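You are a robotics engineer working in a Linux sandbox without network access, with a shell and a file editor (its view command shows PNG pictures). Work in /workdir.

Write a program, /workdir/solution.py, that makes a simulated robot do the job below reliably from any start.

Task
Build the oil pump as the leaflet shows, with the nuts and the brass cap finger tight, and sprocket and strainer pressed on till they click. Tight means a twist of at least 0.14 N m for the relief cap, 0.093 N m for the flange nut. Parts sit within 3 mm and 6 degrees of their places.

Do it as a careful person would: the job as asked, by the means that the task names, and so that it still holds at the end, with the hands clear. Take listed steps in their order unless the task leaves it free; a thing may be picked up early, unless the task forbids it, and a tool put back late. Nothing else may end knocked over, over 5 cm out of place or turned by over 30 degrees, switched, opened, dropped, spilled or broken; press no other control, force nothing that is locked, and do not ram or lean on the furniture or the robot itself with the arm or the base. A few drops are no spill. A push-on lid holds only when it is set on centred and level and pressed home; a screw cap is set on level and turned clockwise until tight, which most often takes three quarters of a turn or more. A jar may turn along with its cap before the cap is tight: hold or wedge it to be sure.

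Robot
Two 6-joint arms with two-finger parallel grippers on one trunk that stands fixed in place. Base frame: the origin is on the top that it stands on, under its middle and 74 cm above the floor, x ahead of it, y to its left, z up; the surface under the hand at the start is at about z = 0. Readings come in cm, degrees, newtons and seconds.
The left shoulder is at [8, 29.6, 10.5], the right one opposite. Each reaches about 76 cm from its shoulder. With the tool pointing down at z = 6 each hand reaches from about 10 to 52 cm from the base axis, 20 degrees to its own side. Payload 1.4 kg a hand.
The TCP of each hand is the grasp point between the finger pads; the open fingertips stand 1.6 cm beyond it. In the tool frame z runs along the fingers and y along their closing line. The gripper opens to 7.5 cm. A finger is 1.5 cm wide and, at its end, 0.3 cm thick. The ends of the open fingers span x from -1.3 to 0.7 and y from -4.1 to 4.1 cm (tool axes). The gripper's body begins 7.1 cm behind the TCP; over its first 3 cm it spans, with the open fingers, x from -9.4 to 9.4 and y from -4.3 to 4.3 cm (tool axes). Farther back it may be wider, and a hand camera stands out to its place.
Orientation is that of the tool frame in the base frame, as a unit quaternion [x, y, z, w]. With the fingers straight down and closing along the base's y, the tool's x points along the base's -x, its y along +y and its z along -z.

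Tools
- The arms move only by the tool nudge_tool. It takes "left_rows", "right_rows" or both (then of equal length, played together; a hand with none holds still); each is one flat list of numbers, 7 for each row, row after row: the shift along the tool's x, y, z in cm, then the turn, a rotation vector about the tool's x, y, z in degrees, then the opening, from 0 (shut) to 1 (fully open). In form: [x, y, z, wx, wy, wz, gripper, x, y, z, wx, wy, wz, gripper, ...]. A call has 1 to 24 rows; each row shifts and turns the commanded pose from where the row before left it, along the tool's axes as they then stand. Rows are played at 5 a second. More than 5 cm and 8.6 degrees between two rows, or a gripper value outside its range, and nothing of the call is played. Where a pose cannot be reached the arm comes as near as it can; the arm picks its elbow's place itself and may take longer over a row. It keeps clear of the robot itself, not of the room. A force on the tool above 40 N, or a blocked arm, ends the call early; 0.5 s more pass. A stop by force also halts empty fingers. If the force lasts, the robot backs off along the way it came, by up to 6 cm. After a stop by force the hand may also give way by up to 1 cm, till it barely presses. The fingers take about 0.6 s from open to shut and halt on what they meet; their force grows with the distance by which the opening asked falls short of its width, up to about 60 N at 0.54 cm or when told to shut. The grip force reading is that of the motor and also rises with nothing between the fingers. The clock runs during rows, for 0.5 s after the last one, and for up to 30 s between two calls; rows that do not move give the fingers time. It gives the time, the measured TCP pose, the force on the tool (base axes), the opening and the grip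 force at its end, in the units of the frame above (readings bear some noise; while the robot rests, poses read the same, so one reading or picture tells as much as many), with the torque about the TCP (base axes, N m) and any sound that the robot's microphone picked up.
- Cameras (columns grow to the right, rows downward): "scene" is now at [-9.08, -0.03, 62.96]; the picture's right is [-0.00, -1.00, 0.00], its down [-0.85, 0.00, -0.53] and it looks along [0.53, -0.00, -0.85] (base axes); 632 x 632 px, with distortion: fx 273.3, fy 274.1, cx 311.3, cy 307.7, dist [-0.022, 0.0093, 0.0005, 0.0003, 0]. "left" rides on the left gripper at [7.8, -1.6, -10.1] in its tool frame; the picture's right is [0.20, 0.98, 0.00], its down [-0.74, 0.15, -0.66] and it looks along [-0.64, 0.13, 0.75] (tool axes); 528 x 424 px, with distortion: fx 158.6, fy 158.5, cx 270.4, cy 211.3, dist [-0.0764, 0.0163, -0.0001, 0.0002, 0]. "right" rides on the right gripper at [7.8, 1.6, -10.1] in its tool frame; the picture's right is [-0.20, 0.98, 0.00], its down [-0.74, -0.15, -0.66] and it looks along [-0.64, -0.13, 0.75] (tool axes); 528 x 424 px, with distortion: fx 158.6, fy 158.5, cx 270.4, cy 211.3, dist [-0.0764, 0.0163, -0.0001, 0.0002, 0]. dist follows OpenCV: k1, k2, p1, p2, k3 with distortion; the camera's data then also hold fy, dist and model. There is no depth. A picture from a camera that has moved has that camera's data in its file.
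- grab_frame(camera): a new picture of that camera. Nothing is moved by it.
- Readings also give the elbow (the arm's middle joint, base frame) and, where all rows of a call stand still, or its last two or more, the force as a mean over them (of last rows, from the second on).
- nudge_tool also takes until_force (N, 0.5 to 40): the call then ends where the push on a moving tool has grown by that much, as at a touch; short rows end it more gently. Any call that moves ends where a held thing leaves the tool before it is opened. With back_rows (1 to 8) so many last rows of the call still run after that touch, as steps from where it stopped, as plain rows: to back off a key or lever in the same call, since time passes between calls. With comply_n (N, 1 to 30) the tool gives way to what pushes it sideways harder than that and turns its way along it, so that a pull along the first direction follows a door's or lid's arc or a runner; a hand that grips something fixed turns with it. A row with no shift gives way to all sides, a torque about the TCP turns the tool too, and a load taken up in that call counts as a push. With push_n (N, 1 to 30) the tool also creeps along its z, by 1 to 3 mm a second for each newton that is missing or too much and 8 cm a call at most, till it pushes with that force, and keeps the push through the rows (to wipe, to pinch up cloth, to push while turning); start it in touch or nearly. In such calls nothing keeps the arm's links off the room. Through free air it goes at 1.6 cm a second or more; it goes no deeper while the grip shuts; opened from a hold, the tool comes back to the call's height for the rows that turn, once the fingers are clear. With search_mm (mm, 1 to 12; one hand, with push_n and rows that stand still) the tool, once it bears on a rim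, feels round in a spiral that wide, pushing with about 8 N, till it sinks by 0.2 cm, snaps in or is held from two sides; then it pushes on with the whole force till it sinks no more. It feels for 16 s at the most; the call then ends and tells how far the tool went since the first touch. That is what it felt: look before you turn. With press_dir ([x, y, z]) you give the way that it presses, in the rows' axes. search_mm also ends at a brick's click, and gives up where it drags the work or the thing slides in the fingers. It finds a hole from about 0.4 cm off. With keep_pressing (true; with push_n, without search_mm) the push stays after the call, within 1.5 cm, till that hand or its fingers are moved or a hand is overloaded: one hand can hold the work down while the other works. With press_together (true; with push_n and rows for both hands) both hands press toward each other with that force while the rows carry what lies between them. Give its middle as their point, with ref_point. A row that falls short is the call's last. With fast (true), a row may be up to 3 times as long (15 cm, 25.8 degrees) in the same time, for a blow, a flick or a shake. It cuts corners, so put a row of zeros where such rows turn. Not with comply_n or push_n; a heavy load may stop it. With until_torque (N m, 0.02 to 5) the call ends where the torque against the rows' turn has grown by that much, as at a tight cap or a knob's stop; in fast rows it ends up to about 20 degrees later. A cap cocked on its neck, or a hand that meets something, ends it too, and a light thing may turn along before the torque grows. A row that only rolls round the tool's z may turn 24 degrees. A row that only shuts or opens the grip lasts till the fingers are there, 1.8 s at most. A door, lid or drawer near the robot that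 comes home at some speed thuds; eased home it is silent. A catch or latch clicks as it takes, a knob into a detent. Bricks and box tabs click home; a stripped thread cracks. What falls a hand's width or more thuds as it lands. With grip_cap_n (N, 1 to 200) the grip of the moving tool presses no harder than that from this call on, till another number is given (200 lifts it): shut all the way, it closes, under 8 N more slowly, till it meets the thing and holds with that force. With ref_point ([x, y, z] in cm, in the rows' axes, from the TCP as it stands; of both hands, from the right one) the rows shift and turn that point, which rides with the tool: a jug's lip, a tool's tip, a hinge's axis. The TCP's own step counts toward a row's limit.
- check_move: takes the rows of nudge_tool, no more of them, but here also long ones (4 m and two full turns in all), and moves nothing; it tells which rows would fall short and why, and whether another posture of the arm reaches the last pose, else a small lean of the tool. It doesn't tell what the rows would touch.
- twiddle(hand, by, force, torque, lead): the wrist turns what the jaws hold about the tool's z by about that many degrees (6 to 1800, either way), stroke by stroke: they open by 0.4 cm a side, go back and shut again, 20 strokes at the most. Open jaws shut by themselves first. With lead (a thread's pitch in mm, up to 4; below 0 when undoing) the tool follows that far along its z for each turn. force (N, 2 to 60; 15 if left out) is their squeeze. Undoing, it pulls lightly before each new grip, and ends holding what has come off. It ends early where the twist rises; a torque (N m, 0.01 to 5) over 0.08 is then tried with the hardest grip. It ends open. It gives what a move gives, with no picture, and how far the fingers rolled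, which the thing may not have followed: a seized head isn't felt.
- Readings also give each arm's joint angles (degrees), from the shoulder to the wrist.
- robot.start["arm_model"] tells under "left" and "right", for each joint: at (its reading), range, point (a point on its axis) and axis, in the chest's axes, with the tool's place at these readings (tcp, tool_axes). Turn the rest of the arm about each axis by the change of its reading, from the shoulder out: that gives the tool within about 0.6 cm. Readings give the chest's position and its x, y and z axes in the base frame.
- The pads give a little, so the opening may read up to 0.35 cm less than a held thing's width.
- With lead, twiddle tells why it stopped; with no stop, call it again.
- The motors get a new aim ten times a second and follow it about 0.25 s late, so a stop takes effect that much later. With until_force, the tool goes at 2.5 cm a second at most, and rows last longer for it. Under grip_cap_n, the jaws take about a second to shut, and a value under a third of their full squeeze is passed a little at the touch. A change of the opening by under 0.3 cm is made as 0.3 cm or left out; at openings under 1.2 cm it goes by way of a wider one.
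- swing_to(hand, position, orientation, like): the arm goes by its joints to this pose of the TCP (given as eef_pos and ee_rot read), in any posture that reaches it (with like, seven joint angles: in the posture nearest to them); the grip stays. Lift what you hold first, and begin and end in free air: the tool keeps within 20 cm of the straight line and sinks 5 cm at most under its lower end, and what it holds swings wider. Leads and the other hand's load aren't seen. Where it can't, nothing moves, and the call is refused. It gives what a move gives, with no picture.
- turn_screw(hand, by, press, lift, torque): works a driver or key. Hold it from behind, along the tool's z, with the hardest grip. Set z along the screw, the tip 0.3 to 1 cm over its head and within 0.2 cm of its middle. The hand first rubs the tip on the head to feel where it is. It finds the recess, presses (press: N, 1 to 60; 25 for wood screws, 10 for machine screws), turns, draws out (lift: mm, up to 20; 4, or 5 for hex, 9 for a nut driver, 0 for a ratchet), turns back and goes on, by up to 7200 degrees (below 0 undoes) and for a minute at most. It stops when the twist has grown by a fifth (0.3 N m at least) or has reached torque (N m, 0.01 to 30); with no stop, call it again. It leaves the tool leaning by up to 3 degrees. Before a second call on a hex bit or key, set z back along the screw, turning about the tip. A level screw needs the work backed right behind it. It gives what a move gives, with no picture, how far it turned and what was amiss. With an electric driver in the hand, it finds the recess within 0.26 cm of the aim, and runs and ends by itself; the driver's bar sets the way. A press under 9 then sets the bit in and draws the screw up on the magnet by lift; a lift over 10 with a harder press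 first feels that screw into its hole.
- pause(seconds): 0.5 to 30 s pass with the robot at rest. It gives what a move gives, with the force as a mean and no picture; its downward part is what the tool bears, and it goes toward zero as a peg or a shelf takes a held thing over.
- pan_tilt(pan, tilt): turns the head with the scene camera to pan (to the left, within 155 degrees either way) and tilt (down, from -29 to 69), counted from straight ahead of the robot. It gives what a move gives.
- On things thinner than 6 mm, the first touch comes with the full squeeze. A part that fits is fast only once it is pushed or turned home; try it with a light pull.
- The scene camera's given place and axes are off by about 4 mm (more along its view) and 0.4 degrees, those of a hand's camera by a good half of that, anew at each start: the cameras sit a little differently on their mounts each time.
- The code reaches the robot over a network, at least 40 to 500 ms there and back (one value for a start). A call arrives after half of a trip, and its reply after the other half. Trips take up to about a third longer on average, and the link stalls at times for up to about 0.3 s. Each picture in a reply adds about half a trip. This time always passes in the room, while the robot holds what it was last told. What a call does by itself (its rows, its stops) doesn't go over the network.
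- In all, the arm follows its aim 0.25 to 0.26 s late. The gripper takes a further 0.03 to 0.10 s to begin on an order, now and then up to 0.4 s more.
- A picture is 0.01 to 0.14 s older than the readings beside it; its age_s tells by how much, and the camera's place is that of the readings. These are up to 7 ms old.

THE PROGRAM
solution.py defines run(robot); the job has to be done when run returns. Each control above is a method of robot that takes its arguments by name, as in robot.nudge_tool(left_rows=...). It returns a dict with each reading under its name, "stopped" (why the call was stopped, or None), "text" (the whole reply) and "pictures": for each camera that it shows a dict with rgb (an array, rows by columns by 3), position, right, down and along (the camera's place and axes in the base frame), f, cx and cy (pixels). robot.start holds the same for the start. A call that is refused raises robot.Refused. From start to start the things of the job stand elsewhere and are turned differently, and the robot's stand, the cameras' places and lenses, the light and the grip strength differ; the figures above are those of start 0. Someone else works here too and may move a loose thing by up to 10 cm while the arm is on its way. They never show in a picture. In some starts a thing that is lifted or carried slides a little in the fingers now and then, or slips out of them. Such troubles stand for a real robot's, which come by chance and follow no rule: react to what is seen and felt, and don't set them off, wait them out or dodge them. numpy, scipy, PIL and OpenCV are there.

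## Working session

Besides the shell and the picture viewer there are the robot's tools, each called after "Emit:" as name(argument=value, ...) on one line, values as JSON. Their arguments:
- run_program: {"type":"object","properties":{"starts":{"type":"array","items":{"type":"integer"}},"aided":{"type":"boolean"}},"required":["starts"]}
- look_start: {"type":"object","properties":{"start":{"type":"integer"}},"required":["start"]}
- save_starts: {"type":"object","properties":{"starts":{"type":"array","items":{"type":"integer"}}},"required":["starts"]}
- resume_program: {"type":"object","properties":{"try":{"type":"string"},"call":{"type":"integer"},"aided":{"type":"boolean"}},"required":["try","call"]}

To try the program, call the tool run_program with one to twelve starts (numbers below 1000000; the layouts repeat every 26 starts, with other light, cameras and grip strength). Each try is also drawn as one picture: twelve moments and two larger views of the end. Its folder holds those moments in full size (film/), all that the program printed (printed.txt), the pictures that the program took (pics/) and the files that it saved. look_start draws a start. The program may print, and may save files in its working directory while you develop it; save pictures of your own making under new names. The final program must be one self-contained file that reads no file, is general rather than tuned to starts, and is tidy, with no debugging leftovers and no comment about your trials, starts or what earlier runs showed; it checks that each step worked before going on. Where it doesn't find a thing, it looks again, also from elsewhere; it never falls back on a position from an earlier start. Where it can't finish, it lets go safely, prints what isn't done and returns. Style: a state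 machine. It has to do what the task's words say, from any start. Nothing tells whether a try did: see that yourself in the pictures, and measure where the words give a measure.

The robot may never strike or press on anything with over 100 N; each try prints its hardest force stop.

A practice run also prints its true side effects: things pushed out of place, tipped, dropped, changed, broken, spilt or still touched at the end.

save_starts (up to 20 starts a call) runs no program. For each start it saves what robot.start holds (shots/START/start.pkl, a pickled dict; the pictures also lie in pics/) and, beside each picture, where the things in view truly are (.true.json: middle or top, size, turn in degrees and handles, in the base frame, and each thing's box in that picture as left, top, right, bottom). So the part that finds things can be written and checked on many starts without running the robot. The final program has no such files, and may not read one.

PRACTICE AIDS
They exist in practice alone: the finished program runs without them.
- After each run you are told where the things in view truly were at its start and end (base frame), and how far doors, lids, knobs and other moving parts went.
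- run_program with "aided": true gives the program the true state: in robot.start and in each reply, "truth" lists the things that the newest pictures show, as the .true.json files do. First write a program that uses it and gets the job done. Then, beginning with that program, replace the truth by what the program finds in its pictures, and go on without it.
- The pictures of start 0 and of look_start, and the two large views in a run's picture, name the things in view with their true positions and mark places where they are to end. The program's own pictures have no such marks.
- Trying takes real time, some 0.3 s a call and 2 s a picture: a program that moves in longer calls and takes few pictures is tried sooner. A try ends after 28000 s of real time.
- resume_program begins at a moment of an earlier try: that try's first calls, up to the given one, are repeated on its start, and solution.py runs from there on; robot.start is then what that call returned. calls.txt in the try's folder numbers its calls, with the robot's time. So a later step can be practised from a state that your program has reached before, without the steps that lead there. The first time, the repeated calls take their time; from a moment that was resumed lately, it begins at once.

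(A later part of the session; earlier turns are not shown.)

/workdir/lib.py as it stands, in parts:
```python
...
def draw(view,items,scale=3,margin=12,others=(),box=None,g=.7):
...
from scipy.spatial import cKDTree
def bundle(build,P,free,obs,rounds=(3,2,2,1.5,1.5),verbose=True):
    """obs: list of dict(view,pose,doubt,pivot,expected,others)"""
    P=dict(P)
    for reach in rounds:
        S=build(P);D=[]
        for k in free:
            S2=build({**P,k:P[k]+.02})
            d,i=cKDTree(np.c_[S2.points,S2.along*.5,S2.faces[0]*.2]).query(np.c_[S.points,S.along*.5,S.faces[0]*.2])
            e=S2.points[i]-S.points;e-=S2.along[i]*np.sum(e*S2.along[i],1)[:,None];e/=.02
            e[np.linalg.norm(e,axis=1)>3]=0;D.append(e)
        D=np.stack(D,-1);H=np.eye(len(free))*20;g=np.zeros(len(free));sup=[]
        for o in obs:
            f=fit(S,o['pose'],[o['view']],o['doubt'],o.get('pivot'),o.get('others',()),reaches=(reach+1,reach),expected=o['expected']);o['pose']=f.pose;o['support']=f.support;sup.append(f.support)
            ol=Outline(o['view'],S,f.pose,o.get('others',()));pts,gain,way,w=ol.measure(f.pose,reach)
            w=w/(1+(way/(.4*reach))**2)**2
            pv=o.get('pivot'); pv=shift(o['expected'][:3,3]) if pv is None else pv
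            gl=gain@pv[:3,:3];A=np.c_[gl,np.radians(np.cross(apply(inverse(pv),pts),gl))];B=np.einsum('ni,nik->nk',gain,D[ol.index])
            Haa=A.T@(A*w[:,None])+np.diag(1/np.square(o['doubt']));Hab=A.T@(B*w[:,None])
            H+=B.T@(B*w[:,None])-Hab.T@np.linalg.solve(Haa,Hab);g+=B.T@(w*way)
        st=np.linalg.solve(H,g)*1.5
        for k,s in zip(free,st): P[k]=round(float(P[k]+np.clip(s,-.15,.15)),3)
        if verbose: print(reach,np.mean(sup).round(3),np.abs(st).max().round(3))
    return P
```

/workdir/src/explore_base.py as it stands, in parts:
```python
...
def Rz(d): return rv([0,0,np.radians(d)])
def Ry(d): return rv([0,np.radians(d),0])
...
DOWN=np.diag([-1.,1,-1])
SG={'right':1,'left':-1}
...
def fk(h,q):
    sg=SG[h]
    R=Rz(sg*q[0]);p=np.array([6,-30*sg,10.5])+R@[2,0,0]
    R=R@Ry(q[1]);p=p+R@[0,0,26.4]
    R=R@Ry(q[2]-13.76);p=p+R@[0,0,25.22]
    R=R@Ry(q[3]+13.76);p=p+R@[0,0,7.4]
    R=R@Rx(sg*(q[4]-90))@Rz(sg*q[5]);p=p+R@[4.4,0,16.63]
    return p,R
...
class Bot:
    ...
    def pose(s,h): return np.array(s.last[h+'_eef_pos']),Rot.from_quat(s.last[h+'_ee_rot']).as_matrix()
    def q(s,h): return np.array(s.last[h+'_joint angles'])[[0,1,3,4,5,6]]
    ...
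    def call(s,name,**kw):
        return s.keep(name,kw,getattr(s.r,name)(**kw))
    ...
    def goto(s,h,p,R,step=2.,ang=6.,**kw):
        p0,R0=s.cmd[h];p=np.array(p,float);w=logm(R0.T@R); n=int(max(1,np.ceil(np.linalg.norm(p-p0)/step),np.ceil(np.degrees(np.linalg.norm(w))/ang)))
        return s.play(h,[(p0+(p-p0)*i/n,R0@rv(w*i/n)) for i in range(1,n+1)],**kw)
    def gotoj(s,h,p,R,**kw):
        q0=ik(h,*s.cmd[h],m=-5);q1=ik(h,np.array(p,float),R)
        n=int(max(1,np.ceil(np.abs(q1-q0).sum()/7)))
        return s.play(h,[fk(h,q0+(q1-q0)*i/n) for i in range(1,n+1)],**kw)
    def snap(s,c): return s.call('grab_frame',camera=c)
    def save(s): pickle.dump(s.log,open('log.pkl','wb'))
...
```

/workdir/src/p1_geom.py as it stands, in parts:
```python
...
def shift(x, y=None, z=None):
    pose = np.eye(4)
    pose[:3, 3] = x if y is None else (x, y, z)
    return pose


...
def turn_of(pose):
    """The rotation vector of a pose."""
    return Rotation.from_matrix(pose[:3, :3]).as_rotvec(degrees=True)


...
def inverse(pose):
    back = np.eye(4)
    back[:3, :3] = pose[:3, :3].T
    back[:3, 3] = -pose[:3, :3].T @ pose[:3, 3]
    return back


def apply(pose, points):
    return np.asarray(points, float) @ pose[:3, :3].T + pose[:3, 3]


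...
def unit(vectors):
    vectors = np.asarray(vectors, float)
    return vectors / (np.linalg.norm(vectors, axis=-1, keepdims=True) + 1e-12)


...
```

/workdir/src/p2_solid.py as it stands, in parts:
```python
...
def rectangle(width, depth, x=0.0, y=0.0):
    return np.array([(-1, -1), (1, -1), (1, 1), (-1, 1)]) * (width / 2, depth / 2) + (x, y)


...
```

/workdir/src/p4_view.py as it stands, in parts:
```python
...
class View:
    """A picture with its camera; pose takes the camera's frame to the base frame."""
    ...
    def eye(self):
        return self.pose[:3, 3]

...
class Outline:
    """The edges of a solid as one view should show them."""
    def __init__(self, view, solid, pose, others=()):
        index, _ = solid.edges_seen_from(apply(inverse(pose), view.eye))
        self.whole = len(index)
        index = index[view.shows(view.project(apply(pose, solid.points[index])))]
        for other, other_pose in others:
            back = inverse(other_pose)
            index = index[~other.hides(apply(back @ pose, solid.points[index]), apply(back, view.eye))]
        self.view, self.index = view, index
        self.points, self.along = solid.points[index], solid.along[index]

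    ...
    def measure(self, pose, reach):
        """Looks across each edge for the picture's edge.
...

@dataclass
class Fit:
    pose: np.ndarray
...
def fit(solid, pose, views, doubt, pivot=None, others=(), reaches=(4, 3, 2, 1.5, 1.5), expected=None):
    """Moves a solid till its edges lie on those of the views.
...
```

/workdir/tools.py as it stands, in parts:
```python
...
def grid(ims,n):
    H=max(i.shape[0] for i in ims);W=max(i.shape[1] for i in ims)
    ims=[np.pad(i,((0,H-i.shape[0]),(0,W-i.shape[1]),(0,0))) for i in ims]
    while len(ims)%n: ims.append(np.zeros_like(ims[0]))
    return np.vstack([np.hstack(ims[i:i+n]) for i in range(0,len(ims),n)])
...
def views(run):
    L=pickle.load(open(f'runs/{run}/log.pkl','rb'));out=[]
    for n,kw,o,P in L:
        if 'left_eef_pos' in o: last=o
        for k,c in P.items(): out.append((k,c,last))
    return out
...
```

View /workdir/tmp/a.png

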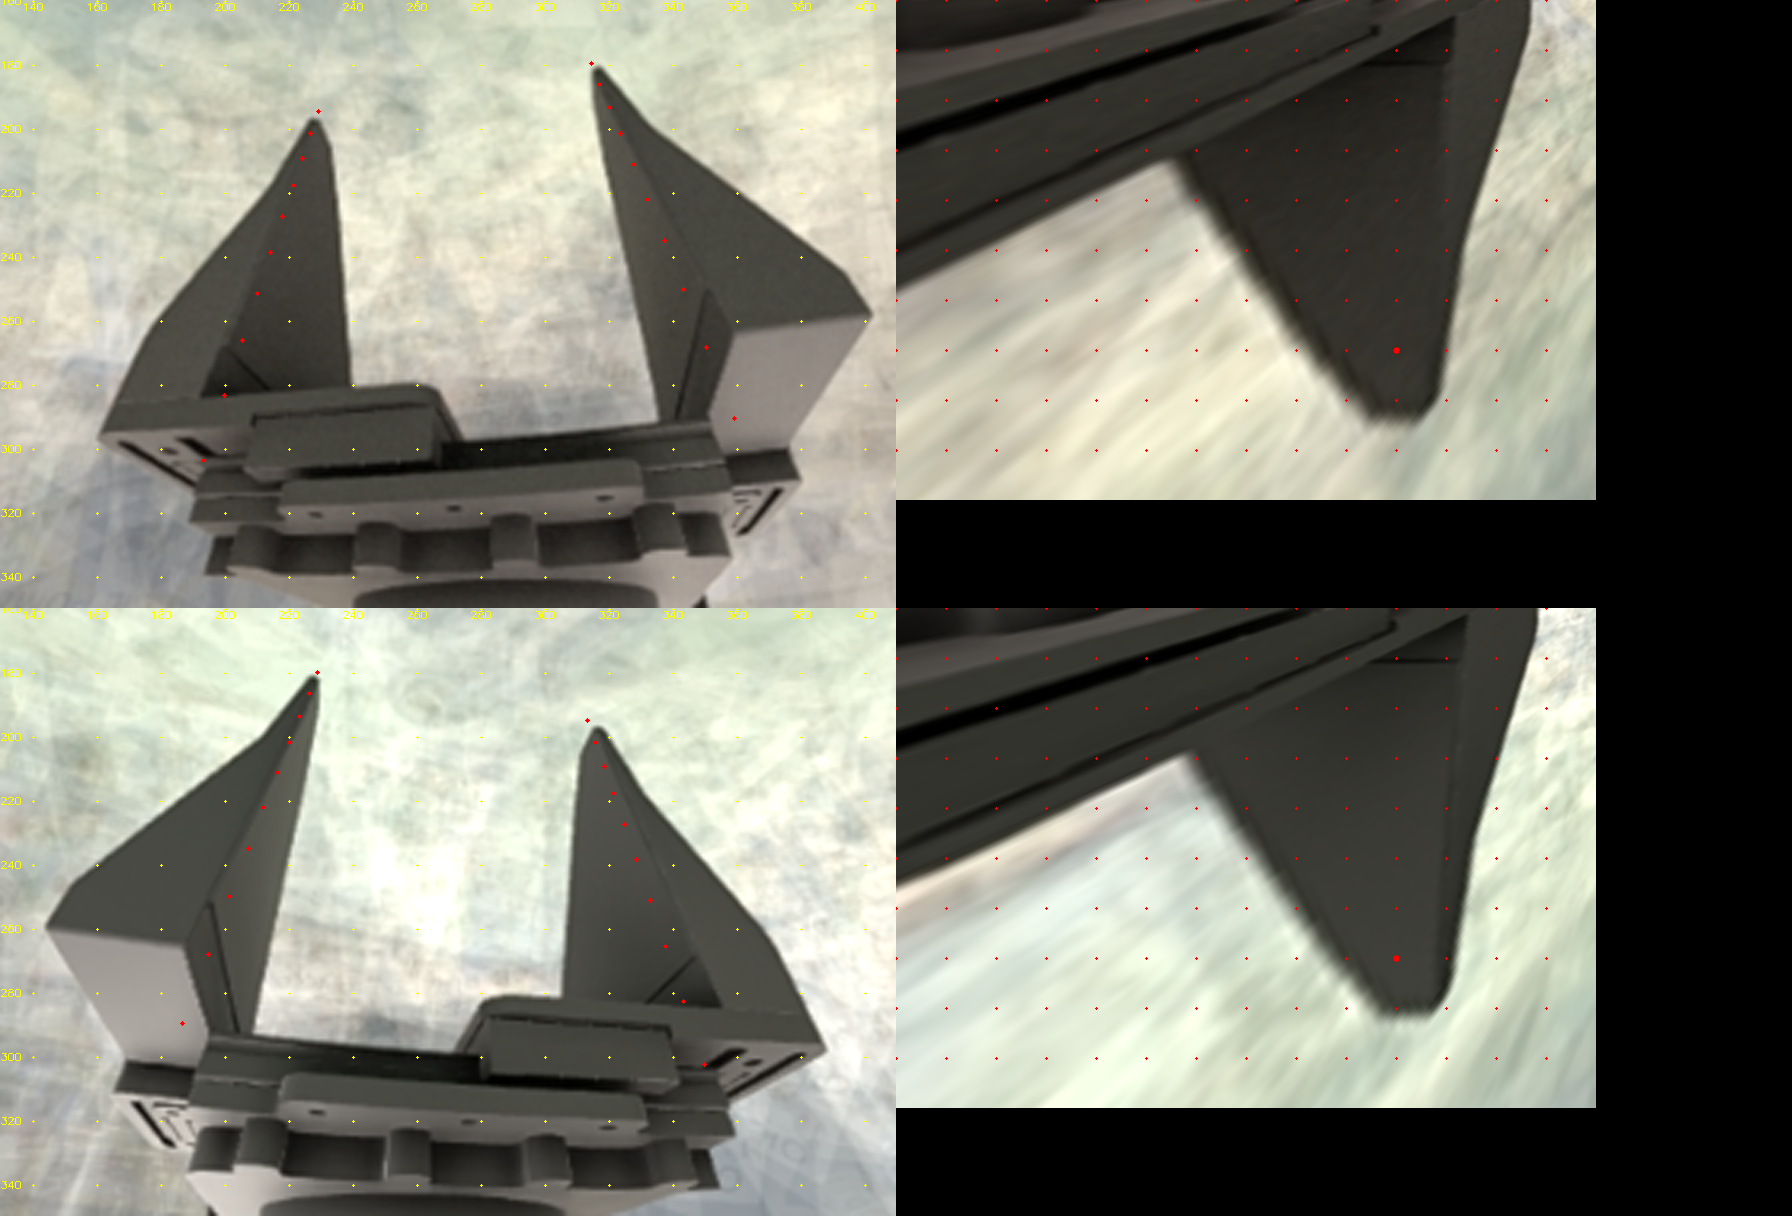

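```bash
cd /workdir && cat > /tmp/f.py <<'EOF'
import sys; sys.path.insert(0,'/workdir')
from lib import *
for h in ('left','right'):
    ims=[pickle.load(open(f'shots/{s}/start.pkl','rb'))['pictures'][h]['rgb'].mean(2).astype(np.float32) for s in range(26)]
    ref=ims[5]
    out=[]
    for im in ims:
        r=[]
        for (x0,y0,x1,y1) in ((205,305,265,345),(280,305,340,345)):
            W=np.float32([[1,0,x0],[0,1,y0]])
            try: _,W=cv2.findTransformECC(ref[y0:y1,x0:x1],im,W,cv2.MOTION_TRANSLATION,(3,100,1e-5),None,3)
            except Exception: W[:]=np.nan
            r+=[W[0,2]-x0,W[1,2]-y0]
        for (x,y) in (((228,182),(316,198)) if h=='left' else ((228,198),(316,182))):
            x0,y0=x-10,y-8;W=np.float32([[1,0,x0],[0,1,y0]])
            try: cc,W=cv2.findTransformECC(ims[6][y0:y0+20,x0:x0+20],im,W,cv2.MOTION_TRANSLATION,(3,100,1e-5),None,3); W=W if cc>.95 else W*np.nan
            except Exception: W[:]=np.nan
            r+=[W[0,2]-x0,W[1,2]-y0]
        out.append(r)
    out=np.array(out);print(h,np.nanmean(out,0).round(2),np.nanstd(out,0).round(2));print(out[:8].round(2))
EOF
python3 /tmp/f.py
```

```text
left [-5.7  -2.46 -5.34 -2.45 -0.72 -0.15  0.66  1.28] [3.23 3.07 2.99 3.   1.63 1.72 1.36 1.48]
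[[-5.63 -5.64 -3.51 -5.61 -0.28 -2.94   nan   nan]
 [-5.54 -5.   -5.07 -4.2  -1.   -1.06   nan   nan]
 [-3.23 -3.88 -4.53 -3.38   nan   nan  0.47  1.56]
 [-6.9  -3.83 -4.32 -3.68 -1.73 -1.68  1.   -1.2 ]
 [-5.6  -2.45 -5.87 -1.67 -0.44  1.25  0.49  1.73]
 [-0.06  0.01 -0.    0.03   nan   nan   nan   nan]
 [  nan   nan   nan   nan -0.08  0.13  0.02 -0.01]
 [-8.45 -4.4  -9.01 -3.87   nan   nan -0.86  0.92]]
right [-0.99 -2.58 -1.16 -1.03  0.54 -0.54 -1.05  0.43] [3.38 3.78 3.88 2.86 0.54 0.58 1.07 0.39]
[[ -8.96  -5.21 -11.    -5.17    nan    nan    nan    nan]
 [   nan    nan    nan    nan    nan    nan    nan    nan]
 [ -1.5   -3.    -0.17  -2.86    nan    nan    nan    nan]
 [ -4.69  -0.24  -3.16   0.12    nan    nan    nan    nan]
 [  3.76  -3.9    2.84  -4.25    nan    nan    nan    nan]
 [  0.03   0.01   0.04   0.09    nan    nan    nan    nan]
 [   nan    nan    nan    nan   0.     0.04   0.02   0.04]
 [   nan    nan    nan    nan    nan    nan    nan    nan]]
```

```bash
cd /workdir && cat src/explore_base.py > solution.py && cat >> solution.py <<'EOF'
def run(robot):
    b=Bot(robot)
    for h in ('left','right'):
        az=b.q(h)[0]*SG[h]
        b.goto(h,np.array([6,-30*SG[h],13])+Rz(az)@[17,0,0],Rz(az)@Ry(5)@DOWN,say=False)
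        for g in (1,.45,.16):
            b.grip[h]=g; b.goto(h,*b.cmd[h],say=False); b.snap(h)
        b.gotoj(h,*fk(h,[az*SG[h],-35,100,70,90,0]),say=False)
        b.gotoj(h,*fk(h,[0,-50,100,30,90,0]),say=False)
    pan=b.last['head pan, tilt'][0]
    for d in (-28,0,28):
        b.call('pan_tilt',pan=pan+d,tilt=54); b.snap('scene')
    b.save()
EOF
```

```text
(no output)
```

Emit:
run_program(starts=[0,1,2,3,4,5,6,7,8,9,10,11], aided=true)

```text
start 0: the program ran to its end; ended at 26 s after 24 calls; force stops 0; side effects: none; picture: runs/008_start0/film.png
truly, at the start (base frame, cm): long shaft gear middle [14.6, 24.0, 3.7], turned -78.0 degrees; short shaft gear middle [13.3, 7.3, 2.4], turned -135.0 degrees; pump cover middle [37.5, 17.2, 1.1], turned 117.0 degrees; relief piston middle [69.6, -10.8, 2.1], turned -21.0 degrees; relief spring middle [55.5, 1.4, 1.3], turned 81.0 degrees; flange nut middle [58.2, -31.9, 0.6], turned -19.0 degrees; flange nut middle [51.7, 4.5, 0.6], turned -164.0 degrees; flange nut middle [30.1, -27.9, 0.6], turned 170.0 degrees; relief cap middle [39.0, -36.0, 1.5], turned 34.0 degrees; drive sprocket middle [23.9, -20.0, 0.7], turned -66.0 degrees; oil strainer middle [30.6, -14.5, 1.6], turned -6.0 degrees; leaflet middle [61.4, 18.6, 13.3], turned -45.0 degrees
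truly, at the end (base frame, cm): long shaft gear middle [14.6, 24.0, 3.7], turned -78.0 degrees; short shaft gear middle [13.3, 7.3, 2.4], turned -135.0 degrees; pump cover middle [37.5, 17.2, 1.1], turned 117.0 degrees; relief piston middle [69.6, -10.8, 2.1], turned -21.0 degrees; relief spring middle [55.5, 1.4, 1.3], turned 81.0 degrees; flange nut middle [58.2, -31.9, 0.6], turned -19.0 degrees; flange nut middle [51.7, 4.5, 0.6], turned -164.0 degrees; flange nut middle [30.1, -27.9, 0.6], turned 170.0 degrees; relief cap middle [39.0, -36.0, 1.5], turned 34.0 degrees; drive sprocket middle [23.9, -20.0, 0.7], turned -66.0 degrees; oil strainer middle [30.6, -14.5, 1.6], turned -6.0 degrees; white grease can cap middle [18.4, 63.6, 18.7], turned -44.0 degrees

start 1: the program ran to its end; ended at 30 s after 24 calls; force stops 0; side effects: none; picture: runs/008_start1/film.png
truly, at the start (base frame, cm): long shaft gear middle [44.3, 28.4, 3.7], turned 141.0 degrees; short shaft gear middle [43.7, 39.7, 2.4], turned -168.0 degrees; pump cover middle [31.3, 22.6, 1.1], turned 113.0 degrees; relief piston middle [30.6, 10.3, 2.1], turned 84.0 degrees; relief spring middle [43.4, 1.3, 1.3], turned -78.0 degrees; flange nut middle [28.1, -21.4, 0.6], turned 66.0 degrees; flange nut middle [30.8, -0.9, 0.6], turned 85.0 degrees; flange nut middle [44.4, -4.9, 0.6], turned 163.0 degrees; relief cap middle [34.3, -17.4, 1.5], turned 73.0 degrees; drive sprocket middle [65.4, 39.5, 0.7], turned -50.0 degrees; oil strainer middle [60.5, 9.9, 1.6], turned -29.0 degrees; engine oil bottle middle [30.4, -51.6, 10.2], turned -134.0 degrees; leaflet middle [62.9, -12.3, 13.3], turned -128.0 degrees
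truly, at the end (base frame, cm): long shaft gear middle [44.3, 28.4, 3.7], turned 141.0 degrees; short shaft gear middle [43.7, 39.7, 2.4], turned -168.0 degrees; pump cover middle [31.3, 22.6, 1.1], turned 113.0 degrees; relief piston middle [30.6, 10.3, 2.1], turned 84.0 degrees; relief spring middle [43.4, 1.3, 1.3], turned -78.0 degrees; flange nut middle [28.1, -21.4, 0.6], turned 66.0 degrees; flange nut middle [30.8, -0.9, 0.6], turned 85.0 degrees; flange nut middle [44.4, -4.9, 0.6], turned 163.0 degrees; relief cap middle [34.3, -17.4, 1.5], turned 73.0 degrees; drive sprocket middle [65.4, 39.5, 0.7], turned -50.0 degrees; oil strainer middle [60.5, 9.9, 1.6], turned -29.0 degrees

start 2: the program ran to its end; ended at 28 s after 24 calls; force stops 0; side effects: none; picture: runs/008_start2/film.png
truly, at the start (base frame, cm): long shaft gear middle [62.7, 13.5, 3.7], turned 51.0 degrees; short shaft gear middle [49.8, -3.2, 2.4], turned 22.0 degrees; pump cover middle [47.6, 28.7, 1.1], turned -80.0 degrees; relief piston middle [21.0, -8.7, 2.1], turned -157.0 degrees; relief spring middle [26.2, 8.7, 1.3], turned -29.0 degrees; flange nut middle [11.2, -11.7, 0.6], turned -165.0 degrees; flange nut middle [33.1, -20.1, 0.6], turned 93.0 degrees; flange nut middle [36.5, -13.1, 0.6], turned 10.0 degrees; relief cap middle [34.4, -2.5, 1.5], turned -142.0 degrees; drive sprocket middle [25.9, 17.4, 0.7], turned 150.0 degrees; oil strainer middle [55.6, 43.4, 1.6], turned 58.0 degrees; leaflet middle [63.0, -14.5, 13.3], turned -131.0 degrees; engine oil bottle middle [23.3, -58.7, 10.2], turned -134.0 degrees
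truly, at the end (base frame, cm): long shaft gear middle [62.7, 13.5, 3.7], turned 51.0 degrees; short shaft gear middle [49.8, -3.2, 2.4], turned 22.0 degrees; pump cover middle [47.6, 28.7, 1.1], turned -80.0 degrees; relief piston middle [21.0, -8.7, 2.1], turned -157.0 degrees; relief spring middle [26.2, 8.7, 1.3], turned -29.0 degrees; flange nut middle [11.2, -11.7, 0.6], turned -165.0 degrees; flange nut middle [33.1, -20.1, 0.6], turned 93.0 degrees; flange nut middle [36.5, -13.1, 0.6], turned 10.0 degrees; relief cap middle [34.4, -2.5, 1.5], turned -142.0 degrees; drive sprocket middle [25.9, 17.4, 0.7], turned 150.0 degrees; oil strainer middle [55.6, 43.4, 1.6], turned 58.0 degrees

start 3: the program ran to its end; ended at 28 s after 24 calls; force stops 0; side effects: none; picture: runs/008_start3/film.png
truly, at the start (base frame, cm): long shaft gear middle [49.3, 2.9, 3.7], turned -45.0 degrees; short shaft gear middle [27.2, 40.6, 2.4], turned -40.0 degrees; pump cover middle [26.3, 14.6, 1.1], turned 173.0 degrees; relief piston middle [17.2, 7.4, 2.1], turned -85.0 degrees; relief spring middle [43.9, 1.8, 1.3], turned 49.0 degrees; flange nut middle [52.4, -37.7, 0.6], turned 74.0 degrees; flange nut middle [48.5, -3.6, 0.6], turned 26.0 degrees; flange nut middle [2.6, -16.7, 0.6], turned 14.0 degrees; relief cap middle [32.5, -16.2, 1.5], turned 160.0 degrees; drive sprocket middle [12.9, 19.8, 0.7], turned -69.0 degrees; oil strainer middle [24.9, -8.4, 2.0], turned 20.0 degrees; leaflet middle [64.0, -1.2, 13.3], turned -89.0 degrees; engine oil bottle middle [68.0, -60.0, 10.2], turned -89.0 degrees; white grease can middle [68.0, 62.0, 9.7], turned -89.0 degrees; white grease can cap middle [68.0, 62.0, 18.7], turned -89.0 degrees
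truly, at the end (base frame, cm): long shaft gear middle [49.3, 2.9, 3.7], turned -45.0 degrees; short shaft gear middle [27.2, 40.6, 2.4], turned -40.0 degrees; pump cover middle [26.3, 14.6, 1.1], turned 173.0 degrees; relief piston middle [17.2, 7.4, 2.1], turned -85.0 degrees; relief spring middle [43.9, 1.8, 1.3], turned 49.0 degrees; flange nut middle [48.5, -3.6, 0.6], turned 26.0 degrees; flange nut middle [2.6, -16.7, 0.6], turned 14.0 degrees; relief cap middle [32.5, -16.2, 1.5], turned 160.0 degrees; drive sprocket middle [12.9, 19.8, 0.7], turned -69.0 degrees; oil strainer middle [24.9, -8.4, 2.0], turned 20.0 degrees

start 4: the program ran to its end; ended at 31 s after 24 calls; force stops 0; side effects: none; picture: runs/008_start4/film.png
truly, at the start (base frame, cm): long shaft gear middle [49.5, 51.1, 3.7], turned 104.0 degrees; short shaft gear middle [19.5, 37.4, 2.4], turned 118.0 degrees; pump cover middle [32.2, 61.7, 1.1], turned -41.0 degrees; relief piston middle [32.4, 1.5, 2.1], turned 100.0 degrees; relief spring middle [29.0, 9.2, 1.3], turned 85.0 degrees; flange nut middle [22.5, 29.4, 0.6], turned -74.0 degrees; flange nut middle [56.7, 24.9, 0.6], turned -127.0 degrees; flange nut middle [50.7, 14.3, 0.6], turned 132.0 degrees; relief cap middle [17.8, 9.5, 1.5], turned 90.0 degrees; drive sprocket middle [41.6, 49.1, 0.8], turned -122.0 degrees; oil strainer middle [53.1, 39.9, 1.6], turned -26.0 degrees; engine oil bottle middle [73.0, -25.0, 10.2], turned -89.0 degrees
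truly, at the end (base frame, cm): long shaft gear middle [49.5, 51.1, 3.7], turned 104.0 degrees; short shaft gear middle [19.5, 37.4, 2.4], turned 118.0 degrees; pump cover middle [32.2, 61.7, 1.1], turned -41.0 degrees; relief piston middle [32.4, 1.5, 2.1], turned 100.0 degrees; relief spring middle [29.0, 9.2, 1.3], turned 85.0 degrees; flange nut middle [22.5, 29.4, 0.6], turned -74.0 degrees; flange nut middle [56.7, 24.9, 0.6], turned -127.0 degrees; flange nut middle [50.7, 14.3, 0.6], turned 132.0 degrees; relief cap middle [17.8, 9.5, 1.5], turned 90.0 degrees; drive sprocket middle [41.6, 49.1, 0.8], turned -122.0 degrees; oil strainer middle [53.1, 39.9, 1.6], turned -26.0 degrees

start 5: the program ran to its end; ended at 26 s after 24 calls; force stops 0; side effects: none; picture: runs/008_start5/film.png
truly, at the start (base frame, cm): long shaft gear middle [24.0, 29.6, 3.7], turned -173.0 degrees; short shaft gear middle [34.3, 22.9, 2.4], turned -34.0 degrees; pump cover middle [17.2, -3.8, 1.1], turned -3.0 degrees; relief piston middle [38.8, -9.6, 2.1], turned 21.0 degrees; relief spring middle [31.5, -39.0, 1.3], turned 174.0 degrees; flange nut middle [26.3, -12.6, 0.6], turned -72.0 degrees; flange nut middle [20.4, -16.5, 0.6], turned -150.0 degrees; flange nut middle [20.4, -23.5, 0.6], turned 163.0 degrees; relief cap middle [21.9, -29.7, 1.5], turned 11.0 degrees; drive sprocket middle [32.1, 37.6, 0.7], turned 127.0 degrees; oil strainer middle [49.3, 26.2, 1.6], turned -147.0 degrees; leaflet middle [70.1, 6.9, 13.3], turned -87.0 degrees; engine oil bottle middle [73.0, -55.0, 10.2], turned -89.0 degrees
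truly, at the end (base frame, cm): long shaft gear middle [24.0, 29.6, 3.7], turned -173.0 degrees; short shaft gear middle [34.3, 22.9, 2.4], turned -34.0 degrees; pump cover middle [17.2, -3.8, 1.1], turned -3.0 degrees; relief piston middle [38.8, -9.6, 2.1], turned 21.0 degrees; relief spring middle [31.5, -39.0, 1.3], turned 174.0 degrees; flange nut middle [26.3, -12.6, 0.6], turned -72.0 degrees; flange nut middle [20.4, -16.5, 0.6], turned -150.0 degrees; flange nut middle [20.4, -23.5, 0.6], turned 163.0 degrees; relief cap middle [21.9, -29.7, 1.5], turned 11.0 degrees; drive sprocket middle [32.1, 37.6, 0.7], turned 127.0 degrees; oil strainer middle [49.3, 26.2, 1.6], turned -147.0 degrees

start 6: the program ran to its end; ended at 28 s after 24 calls; force stops 0; side effects: none; picture: runs/008_start6/film.png
truly, at the start (base frame, cm): long shaft gear middle [30.1, 34.1, 3.7], turned -143.0 degrees; short shaft gear middle [40.3, 10.0, 2.4], turned 151.0 degrees; pump cover middle [28.6, 12.8, 1.1], turned -113.0 degrees; relief piston middle [48.2, -38.5, 2.1], turned -7.0 degrees; relief spring middle [21.1, -17.7, 1.3], turned 42.0 degrees; flange nut middle [27.0, -8.5, 0.6], turned 60.0 degrees; flange nut middle [29.4, -16.4, 0.6], turned -111.0 degrees; flange nut middle [26.2, -1.2, 0.6], turned -133.0 degrees; relief cap middle [47.9, -21.4, 1.5], turned -79.0 degrees; drive sprocket middle [52.2, 17.2, 0.7], turned -87.0 degrees; oil strainer middle [52.5, -1.6, 1.6], turned 178.0 degrees; leaflet middle [70.1, -1.1, 13.3], turned -91.0 degrees; white grease can middle [73.0, 57.0, 9.7], turned -89.0 degrees; white grease can cap middle [73.0, 57.0, 18.7], turned -89.0 degrees
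truly, at the end (base frame, cm): long shaft gear middle [30.1, 34.1, 3.7], turned -143.0 degrees; short shaft gear middle [40.3, 10.0, 2.4], turned 151.0 degrees; pump cover middle [28.6, 12.8, 1.1], turned -113.0 degrees; relief piston middle [48.2, -38.5, 2.1], turned -7.0 degrees; relief spring middle [21.1, -17.7, 1.3], turned 42.0 degrees; flange nut middle [27.0, -8.5, 0.6], turned 60.0 degrees; flange nut middle [29.4, -16.4, 0.6], turned -111.0 degrees; flange nut middle [26.2, -1.2, 0.6], turned -133.0 degrees; relief cap middle [47.9, -21.4, 1.5], turned -79.0 degrees; drive sprocket middle [52.2, 17.2, 0.7], turned -87.0 degrees; oil strainer middle [52.5, -1.6, 1.6], turned 178.0 degrees

start 7: the program ran to its end; ended at 26 s after 24 calls; force stops 0; side effects: none; picture: runs/008_start7/film.png
truly, at the start (base frame, cm): long shaft gear middle [20.2, 9.7, 3.7], turned 51.0 degrees; short shaft gear middle [52.6, -11.7, 2.4], turned -82.0 degrees; pump cover middle [51.2, 27.6, 1.1], turned -139.0 degrees; relief piston middle [35.2, -29.4, 2.1], turned 64.0 degrees; relief spring middle [23.5, -34.7, 1.3], turned -104.0 degrees; flange nut middle [16.0, -5.4, 0.6], turned -59.0 degrees; flange nut middle [41.4, -30.3, 0.6], turned -43.0 degrees; flange nut middle [26.4, -17.4, 0.6], turned -87.0 degrees; relief cap middle [42.4, -55.7, 1.5], turned -29.0 degrees; drive sprocket middle [34.0, 10.9, 0.7], turned 101.0 degrees; oil strainer middle [32.1, 23.0, 1.6], turned -12.0 degrees; leaflet middle [67.1, -12.1, 13.3], turned -89.0 degrees; white grease can middle [73.0, 47.0, 9.7], turned -89.0 degrees; white grease can cap middle [73.0, 47.0, 18.7], turned -89.0 degrees
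truly, at the end (base frame, cm): long shaft gear middle [20.2, 9.7, 3.7], turned 51.0 degrees; short shaft gear middle [52.6, -11.7, 2.4], turned -82.0 degrees; pump cover middle [51.2, 27.6, 1.1], turned -139.0 degrees; relief piston middle [35.2, -29.4, 2.1], turned 64.0 degrees; relief spring middle [23.5, -34.7, 1.3], turned -104.0 degrees; flange nut middle [16.0, -5.4, 0.6], turned -59.0 degrees; flange nut middle [41.4, -30.3, 0.6], turned -43.0 degrees; flange nut middle [26.4, -17.4, 0.6], turned -87.0 degrees; drive sprocket middle [34.0, 10.9, 0.7], turned 101.0 degrees; oil strainer middle [32.1, 23.0, 1.6], turned -12.0 degrees

start 8: the program ran to its end; ended at 27 s after 24 calls; force stops 0; side effects: none; picture: runs/008_start8/film.png
truly, at the start (base frame, cm): long shaft gear middle [51.7, 39.9, 3.7], turned 145.0 degrees; short shaft gear middle [52.9, 25.7, 2.4], turned 27.0 degrees; pump cover middle [26.6, 7.8, 1.1], turned -131.0 degrees; relief piston middle [51.1, 6.1, 2.1], turned -69.0 degrees; relief spring middle [21.4, -20.6, 1.3], turned 13.0 degrees; flange nut middle [30.9, -8.8, 0.6], turned 29.0 degrees; flange nut middle [23.2, -9.1, 0.6], turned 111.0 degrees; flange nut middle [38.0, -18.4, 0.6], turned -159.0 degrees; relief cap middle [21.6, -28.3, 1.5], turned -148.0 degrees; drive sprocket middle [31.8, 26.1, 0.7], turned 77.0 degrees; oil strainer middle [41.3, 42.4, 1.6], turned 126.0 degrees; leaflet middle [69.7, -3.0, 13.3], turned -87.0 degrees; engine oil bottle middle [73.0, -55.0, 10.2], turned -89.0 degrees
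truly, at the end (base frame, cm): long shaft gear middle [51.7, 39.9, 3.7], turned 145.0 degrees; short shaft gear middle [52.9, 25.7, 2.4], turned 27.0 degrees; pump cover middle [26.6, 7.8, 1.1], turned -131.0 degrees; relief piston middle [51.1, 6.1, 2.1], turned -69.0 degrees; relief spring middle [21.4, -20.6, 1.3], turned 13.0 degrees; flange nut middle [30.9, -8.8, 0.6], turned 29.0 degrees; flange nut middle [23.2, -9.1, 0.6], turned 111.0 degrees; flange nut middle [38.0, -18.4, 0.6], turned -159.0 degrees; relief cap middle [21.6, -28.3, 1.5], turned -148.0 degrees; drive sprocket middle [31.8, 26.1, 0.7], turned 77.0 degrees; oil strainer middle [41.3, 42.4, 1.6], turned 126.0 degrees

start 9: the program ran to its end; ended at 24 s after 24 calls; force stops 0; side effects: none; picture: runs/008_start9/film.png
truly, at the start (base frame, cm): long shaft gear middle [27.4, -9.5, 3.7], turned 69.0 degrees; short shaft gear middle [25.7, 4.1, 2.4], turned 139.0 degrees; pump cover middle [51.6, 10.8, 1.1], turned -1.0 degrees; relief piston middle [50.8, -37.9, 2.1], turned -83.0 degrees; relief spring middle [53.8, -22.4, 1.3], turned 45.0 degrees; flange nut middle [38.7, 9.7, 0.6], turned -137.0 degrees; flange nut middle [16.5, -17.0, 0.6], turned -81.0 degrees; flange nut middle [26.6, -2.8, 0.6], turned -14.0 degrees; relief cap middle [34.0, -19.0, 1.5], turned 154.0 degrees; drive sprocket middle [26.5, 29.0, 0.7], turned -145.0 degrees; oil strainer middle [37.3, 22.2, 2.5], turned 172.0 degrees; leaflet middle [68.7, -6.5, 13.3], turned -89.0 degrees; white grease can middle [73.0, 57.0, 9.7], turned -89.0 degrees; white grease can cap middle [73.0, 57.0, 18.7], turned -89.0 degrees
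truly, at the end (base frame, cm): long shaft gear middle [27.4, -9.5, 3.7], turned 69.0 degrees; short shaft gear middle [25.7, 4.1, 2.4], turned 139.0 degrees; pump cover middle [51.6, 10.8, 1.1], turned -1.0 degrees; relief piston middle [50.8, -37.9, 2.1], turned -83.0 degrees; relief spring middle [53.8, -22.4, 1.3], turned 45.0 degrees; flange nut middle [38.7, 9.7, 0.6], turned -137.0 degrees; flange nut middle [16.5, -17.0, 0.6], turned -81.0 degrees; flange nut middle [26.6, -2.8, 0.6], turned -14.0 degrees; relief cap middle [34.0, -19.0, 1.5], turned 154.0 degrees; drive sprocket middle [26.5, 29.0, 0.7], turned -145.0 degrees; oil strainer middle [37.3, 22.2, 2.5], turned 172.0 degrees

start 10: the program ran to its end; ended at 31 s after 24 calls; force stops 0; side effects: none; picture: runs/008_start10/film.png
truly, at the start (base frame, cm): long shaft gear middle [30.6, 0.8, 3.7], turned 60.0 degrees; short shaft gear middle [35.8, 22.2, 1.8], turned 88.0 degrees; pump cover middle [27.1, 12.7, 1.1], turned -179.0 degrees; relief piston middle [48.4, -41.9, 2.1], turned -59.0 degrees; relief spring middle [41.0, -20.8, 1.3], turned 171.0 degrees; flange nut middle [29.6, -21.1, 0.6], turned 173.0 degrees; flange nut middle [50.3, -37.0, 0.6], turned 166.0 degrees; flange nut middle [47.2, -21.8, 0.6], turned 111.0 degrees; relief cap middle [22.3, -22.6, 1.5], turned 29.0 degrees; drive sprocket middle [50.0, 20.8, 0.7], turned 136.0 degrees; oil strainer middle [37.3, 37.0, 1.6], turned 105.0 degrees; leaflet middle [70.0, 1.4, 13.3], turned -86.0 degrees; white grease can middle [73.0, 57.0, 9.7], turned -89.0 degrees; white grease can cap middle [73.0, 57.0, 18.7], turned -89.0 degrees
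truly, at the end (base frame, cm): long shaft gear middle [30.6, 0.8, 3.7], turned 60.0 degrees; short shaft gear middle [35.8, 22.2, 1.8], turned 88.0 degrees; pump cover middle [27.1, 12.7, 1.1], turned -179.0 degrees; relief piston middle [48.4, -41.9, 2.1], turned -59.0 degrees; relief spring middle [41.0, -20.8, 1.3], turned 171.0 degrees; flange nut middle [29.6, -21.1, 0.6], turned 173.0 degrees; flange nut middle [50.3, -37.0, 0.6], turned 166.0 degrees; flange nut middle [47.2, -21.8, 0.6], turned 111.0 degrees; relief cap middle [22.3, -22.6, 1.5], turned 29.0 degrees; drive sprocket middle [50.0, 20.8, 0.7], turned 136.0 degrees; oil strainer middle [37.3, 37.0, 1.6], turned 105.0 degrees

start 11: the program ran to its end; ended at 28 s after 24 calls; force stops 0; side effects: none; picture: runs/008_start11/film.png
truly, at the start (base frame, cm): long shaft gear middle [38.3, 41.8, 3.7], turned 145.0 degrees; short shaft gear middle [26.3, 51.1, 2.4], turned -134.0 degrees; pump cover middle [7.6, 52.8, 1.1], turned -110.0 degrees; relief piston middle [20.0, 17.7, 2.1], turned -122.0 degrees; relief spring middle [23.8, 16.6, 1.3], turned -111.0 degrees; flange nut middle [38.7, 34.9, 0.6], turned -51.0 degrees; flange nut middle [7.2, 14.1, 0.6], turned -167.0 degrees; flange nut middle [42.7, 23.0, 0.6], turned -110.0 degrees; relief cap middle [33.5, 24.5, 1.5], turned -145.0 degrees; drive sprocket middle [37.1, 55.4, 0.7], turned 45.0 degrees; oil strainer middle [6.4, 76.4, 1.6], turned 116.0 degrees; engine oil bottle middle [58.0, -20.0, 10.2], turned -89.0 degrees; leaflet middle [53.3, 48.4, 13.3], turned -88.0 degrees
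truly, at the end (base frame, cm): long shaft gear middle [38.3, 41.8, 3.7], turned 145.0 degrees; short shaft gear middle [26.3, 51.1, 2.4], turned -134.0 degrees; pump cover middle [7.6, 52.8, 1.1], turned -110.0 degrees; relief piston middle [20.0, 17.7, 2.1], turned -122.0 degrees; relief spring middle [23.8, 16.6, 1.3], turned -111.0 degrees; flange nut middle [38.7, 34.9, 0.6], turned -51.0 degrees; flange nut middle [7.2, 14.1, 0.6], turned -167.0 degrees; flange nut middle [42.7, 23.0, 0.6], turned -110.0 degrees; relief cap middle [33.5, 24.5, 1.5], turned -145.0 degrees; drive sprocket middle [37.1, 55.4, 0.7], turned 45.0 degrees
```

```bash
cd /workdir && python3 - <<'EOF'
s=open('src/p2_solid.py').read()
i=s.index('@dataclass\nclass Layer')
s=s[:i]+'''HIDDEN, FAINT, CLEAR = range(3)


@dataclass
class Layer:
    """An outline drawn from height low to high; a convex one may end there in another outline, head.

    shows tells how well the lower rim, the upper rim and the corners between them can be seen:
    a faint edge counts only where it borders on the background.
    """
    outline: np.ndarray
    low: float
    high: float
    head: np.ndarray = None
    hole: bool = False
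    shows: tuple = (CLEAR, CLEAR, CLEAR)

    def rings(self):
        head = self.outline if self.head is None else self.head
        return [np.c_[ring, np.full(len(ring), z)] for ring, z in ((self.outline, self.low), (head, self.high))]

    def walls(self):
        foot, head = self.rings()
        return unit(np.cross(np.roll(foot, -1, 0) - foot, head - foot))


def bore(outline, low, high):
    return Layer(outline, low, high, hole=True, shows=(CLEAR if low == 0 else HIDDEN, CLEAR, HIDDEN))


class Solid:
    CELL = 0.04
    CREASE = math.cos(math.radians(40))

    def __init__(self, layers, spacing=0.15):
        corners = np.vstack([ring for layer in layers if not layer.hole for ring in layer.rings()])
        self.corners = corners[ConvexHull(corners).vertices]
        self.least, self.most = corners.min(0), corners.max(0)
        self.height = self.most[2]
        self.radius = np.hypot(corners[:, 0], corners[:, 1]).max()
        self.layers = [(layer, self._inside_test(layer)) for layer in layers]
        samples = [edge for layer in layers for edge in self._edges(layer, spacing)]
        points, along, first, second, shows = (np.concatenate(column) for column in zip(*samples))
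        around = [self.contains(points + 0.08 * (a * unit(first + second) + b * unit(first - second)))
                  for a, b in ((1, 0), (-1, 0), (0, 1), (0, -1))]
        sharp = np.sum(first * second, 1) < self.CREASE
        real = (~around[0] & around[1]) & (shows != HIDDEN) & ~(sharp & (around[2] != around[3]))
        self.points, self.along, self.clear = points[real], along[real], (sharp & (shows == CLEAR))[real]
        self.faces = first[real], second[real]

    def _inside_test(self, layer):
        if layer.head is not None:
            walls = layer.walls()
            offsets = np.sum(walls * layer.rings()[0], 1)
            return lambda points: np.all(points @ walls.T < offsets, 1)
        size = np.ceil((self.most - self.least)[:2] / self.CELL).astype(int) + 2
        corners = np.round((layer.outline - self.least[:2]) / self.CELL * 16).astype(np.int32)
        mask = cv2.fillPoly(np.zeros(size[::-1], np.uint8), [corners], 1, shift=4).T > 0
        return lambda points: mask[tuple(np.round((points[:, :2] - self.least[:2]) / self.CELL).astype(int).T)]

    @staticmethod
    def _edges(layer, spacing):
        """Yields points on edges, with the edge's direction, its two faces' normals and how it shows."""
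        foot, head = layer.rings()
        walls = layer.walls() * (-1 if layer.hole else 1)
        for shows, ring, normal in zip(layer.shows, (foot, head), (-UP, UP)):
            sides = np.roll(ring, -1, 0) - ring
            ends = np.r_[0, np.cumsum(np.linalg.norm(sides, axis=1))]
            number = max(16, int(ends[-1] / spacing))
            marks = (np.arange(number) + 0.5) * ends[-1] / number
            side = np.searchsorted(ends, marks) - 1
            along = unit(sides[side])
            for sign in (1, -1):
                yield (ring[side] + along * (marks - ends[side])[:, None], along, walls[side],
                       np.tile(sign * normal, (number, 1)), np.full(number, shows))
        number = int(np.linalg.norm(head - foot, axis=1).max() / spacing)
        for k in range(number):
            yield (foot + (head - foot) * (k + 0.5) / number, unit(head - foot), walls, np.roll(walls, 1, 0),
                   np.full(len(foot), layer.shows[2]))

    def contains(self, points):
        result = np.zeros(points.shape[:-1], bool)
        near = np.all((points > self.least) & (points < self.most), axis=-1)
        points = points[near]
        inside = np.zeros(len(points), bool)
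        for layer, test in self.layers:
            level = np.flatnonzero((points[:, 2] >= layer.low) & (points[:, 2] < layer.high))
            inside[level[test(points[level])]] = not layer.hole
        result[near] = inside
        return result

    def hides(self, points, eye):
        """Which of the points the solid hides from the eye (all in the solid's frame)."""
        rays = eye - points
        reach = np.linalg.norm(rays, axis=1)
        rays = rays / reach[:, None] + 1e-9
        a, b = (self.least - points) / rays, (self.most - points) / rays
        enter = np.maximum(np.minimum(a, b).max(1), 0.1)
        leave = np.minimum(np.maximum(a, b).min(1), reach)
        crossing = np.flatnonzero(leave > enter)
        steps = enter[crossing, None] + (leave - enter)[crossing, None] * np.linspace(0.02, 1, 36) ** 1.5
        hidden = np.zeros(len(points), bool)
        hidden[crossing] = self.contains(points[crossing, None] + steps[..., None] * rays[crossing, None]).any(1)
        return hidden

    def edges_seen_from(self, eye):
        first, second = (np.sum(face * (eye - self.points), 1) > 0 for face in self.faces)
        index = np.flatnonzero((first != second) | (self.clear & first))
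        lifted = self.points[index] + 0.07 * unit(self.faces[0][index] + self.faces[1][index])
        return index[~self.hides(lifted, eye)]
'''
open('src/p2_solid.py','w').write(s)
s=open('src/p4_view.py').read()
s=s.replace("index, _ = solid.edges_seen_from","index = solid.edges_seen_from")
open('src/p4_view.py','w').write(s)
s=open('lib.py').read()
i=s.index('def bundle')
s=s[:i]+'''def bundle(build,P,free,obs,rounds=(3,2,2,1.5,1.5),verbose=True):
    """obs: list of dict(view,pose,doubt,pivot,expected,others,key)"""
    P=dict(P)
    for reach in rounds:
        M={}
        for key in {o.get('key') for o in obs}:
            bb=(lambda p: build(p,key)) if key is not None else build
            S=bb(P);D=[]
            for k in free:
                S2=bb({**P,k:P[k]+.02})
                d,i=cKDTree(np.c_[S2.points,S2.along*2,S2.faces[0]*.2]).query(np.c_[S.points,S.along*2,S.faces[0]*.2])
                e=S2.points[i]-S.points;e-=S2.along[i]*np.sum(e*S2.along[i],1)[:,None];e/=.02
                e[np.linalg.norm(e,axis=1)>2]=0;D.append(e)
            M[key]=S,np.stack(D,-1)
        H=np.eye(len(free))*100;g=np.zeros(len(free));sup=[]
        for o in obs:
            S,D=M[o.get('key')]
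            f=fit(S,o['pose'],[o['view']],o['doubt'],o.get('pivot'),o.get('others',()),reaches=(reach+1,reach),expected=o['expected']);o['pose']=f.pose;o['support']=f.support;sup.append(f.support)
            ol=Outline(o['view'],S,f.pose,o.get('others',()))
            if len(ol.index)<5: continue
            pts,gain,way,w=ol.measure(f.pose,reach)
            w=w/(1+(way/(.4*reach))**2)**2
            pv=o.get('pivot'); pv=shift(o['expected'][:3,3]) if pv is None else pv
            gl=gain@pv[:3,:3];A=np.c_[gl,np.radians(np.cross(apply(inverse(pv),pts),gl))];B=np.einsum('ni,nik->nk',gain@f.pose[:3,:3],D[ol.index])
            K=np.diag(1/np.square(o['doubt']));st=inverse(pv)@f.pose@inverse(o['expected'])@pv;st=np.r_[st[:3,3],turn_of(st)]
            Haa=A.T@(A*w[:,None])+K;Hab=A.T@(B*w[:,None])
            H+=B.T@(B*w[:,None])-Hab.T@np.linalg.solve(Haa,Hab);g+=B.T@(w*way)-Hab.T@np.linalg.solve(Haa,A.T@(w*way)-K@st)
        st=np.linalg.solve(H,g)
        for k,s in zip(free,st): P[k]=round(float(P[k]+np.clip(s,-.2,.2)),3)
        if verbose: print(reach,np.mean(sup).round(3),np.abs(st).max().round(3),end=' | ')
    print()
    return P
def toolpose(o,h):
    T=shift(o[h+'_eef_pos']);T[:3,:3]=Rot.from_quat(o[h+'_ee_rot']).as_matrix();return T
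'''
open('lib.py','w').write(s)
EOF
cat > /tmp/fing.py <<'EOF'
import sys; sys.path.insert(0,'/workdir')
from lib import *
F=dict(z0=1.5,f0=.4,b0=-.5,t0=.15,z1=.9,f1=.85,b1=-1.1,t1=.3,z2=-1.3,f2=1.0,b2=-2.6,t2=.7,z3=-5.3,f3=1.15,b3=-5.2,t3=2.4,z4=-6.2,f4=1.2,b4=-5.8,t4=2.5)
def fingers(p,w):
    L=[]
    for sg in (-1,1):
        def sec(i): return rectangle(p[f'f{i}']-p[f'b{i}'],p[f't{i}'],(p[f'f{i}']+p[f'b{i}'])/2,sg*(w+p[f't{i}'])/2)
        for i in range(4): L.append(Layer(sec(i+1),p[f'z{i+1}'],p[f'z{i}'],sec(i),shows=(HIDDEN,FAINT if i==0 else HIDDEN,FAINT)))
    return Solid(L,.15)
def mount(h):
    sg=1 if h=='right' else -1
    T=shift(7.8,1.6*sg,-10.1);r=unit([-.203*sg,.979,0]);a=unit([-.643,-.1333*sg,.7543]);T[:3,:3]=Rot.from_matrix(np.c_[r,np.cross(a,r),a]).as_matrix();return T
if __name__=='__main__':
    obs=[]
    for s in range(12):
        for k,c,o in views(f'008_start{s}')[3:9]:
            v=View(c);v.pose=mount(k);v.usable[272:]=0;w=round(o[k+'_grip_width'],2)
            obs.append(dict(view=v,pose=np.eye(4),expected=np.eye(4),pivot=shift(v.eye),doubt=[.2,.2,.2,.25,.25,.25],key=w,s=s,h=k))
    print({o['key'] for o in obs})
    F=bundle(fingers,F,list(F),obs,(6,5,4,3,3,2,2,2,1.5,1.5,1.5));print(F)
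    for o in obs[:18]:
        d=inverse(o['pivot'])@o['pose']@o['pivot'];print(o['s'],o['h'],o['key'],round(o['support'],2),d[:3,3].round(2),turn_of(d).round(2))
    save('tmp/a.png',grid([draw(o['view'],[(fingers(F,o['key']),o['pose'])],600) for o in obs[:6]],3))
EOF
python3 /tmp/fing.py
```

```text
{1.22, 1.21, 3.4, 3.42, 3.33, 1.24, 7.5, 3.38, 1.2, 7.51, 3.37, 1.17, 1.25, 7.49, 1.18, 1.19, 3.36, 3.35, 1.23, 1.15, 1.16}
6 0.499 0.307 | 5 0.752 0.223 | 4 0.777 0.136 | 3 0.79 0.067 | 3 0.796 0.049 | 2 0.8 0.066 | 2 0.802 0.057 | 2 0.806 0.04 | 1.5 0.802 0.049 | 1.5 0.8 0.04 | 1.5 0.8 0.033 | 
{'z0': 1.329, 'f0': 0.558, 'b0': -0.136, 't0': 0.15, 'z1': 1.191, 'f1': 0.758, 'b1': -0.541, 't1': 0.268, 'z2': -1.409, 'f2': 0.78, 'b2': -2.496, 't2': 0.724, 'z3': -5.586, 'f3': 0.803, 'b3': -4.36, 't3': 2.44, 'z4': -6.386, 'f4': 0.865, 'b4': -5.8, 't4': 2.414}
0 left 7.5 0.85 [ 0.17 -0.02  0.13] [ 0.1   0.08 -0.03]
0 left 3.42 0.85 [ 0.23 -0.04  0.04] [0.05 0.07 0.01]
0 left 1.22 0.78 [ 0.31 -0.08 -0.05] [ 0.04  0.04 -0.11]
0 right 7.5 0.87 [-0.07 -0.36  0.22] [0.03 0.09 0.07]
0 right 3.4 0.79 [ 0.01 -0.33  0.12] [0.1  0.08 0.05]
0 right 1.21 0.75 [ 0.08 -0.28  0.05] [0.14 0.02 0.18]
1 left 7.5 0.82 [-0.   -0.08  0.06] [ 0.04 -0.04  0.05]
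1 left 3.33 0.8 [ 0.07 -0.1  -0.01] [ 0.02 -0.08  0.03]
1 left 1.22 0.66 [ 0.12 -0.14 -0.04] [-0.1  -0.09 -0.08]
1 right 7.5 0.83 [-0.08  0.07  0.37] [ 0.06  0.07 -0.1 ]
1 right 3.33 0.82 [-0.01  0.1   0.26] [ 0.13  0.06 -0.1 ]
1 right 1.22 0.7 [0.1  0.15 0.11] [0.11 0.07 0.05]
2 left 7.5 0.88 [-0.22  0.    0.16] [ 0.12 -0.05 -0.01]
2 left 3.33 0.86 [-0.15 -0.01  0.06] [ 0.12 -0.05  0.02]
2 left 1.24 0.78 [-0.07 -0.05 -0.03] [ 0.11 -0.07 -0.1 ]
2 right 7.5 0.86 [-0.08  0.01  0.17] [ 0.09  0.   -0.06]
2 right 3.38 0.84 [-0.01  0.03  0.07] [ 0.12  0.01 -0.07]
2 right 1.2 0.76 [ 0.06  0.05 -0.03] [ 0.09 -0.01  0.06]
```

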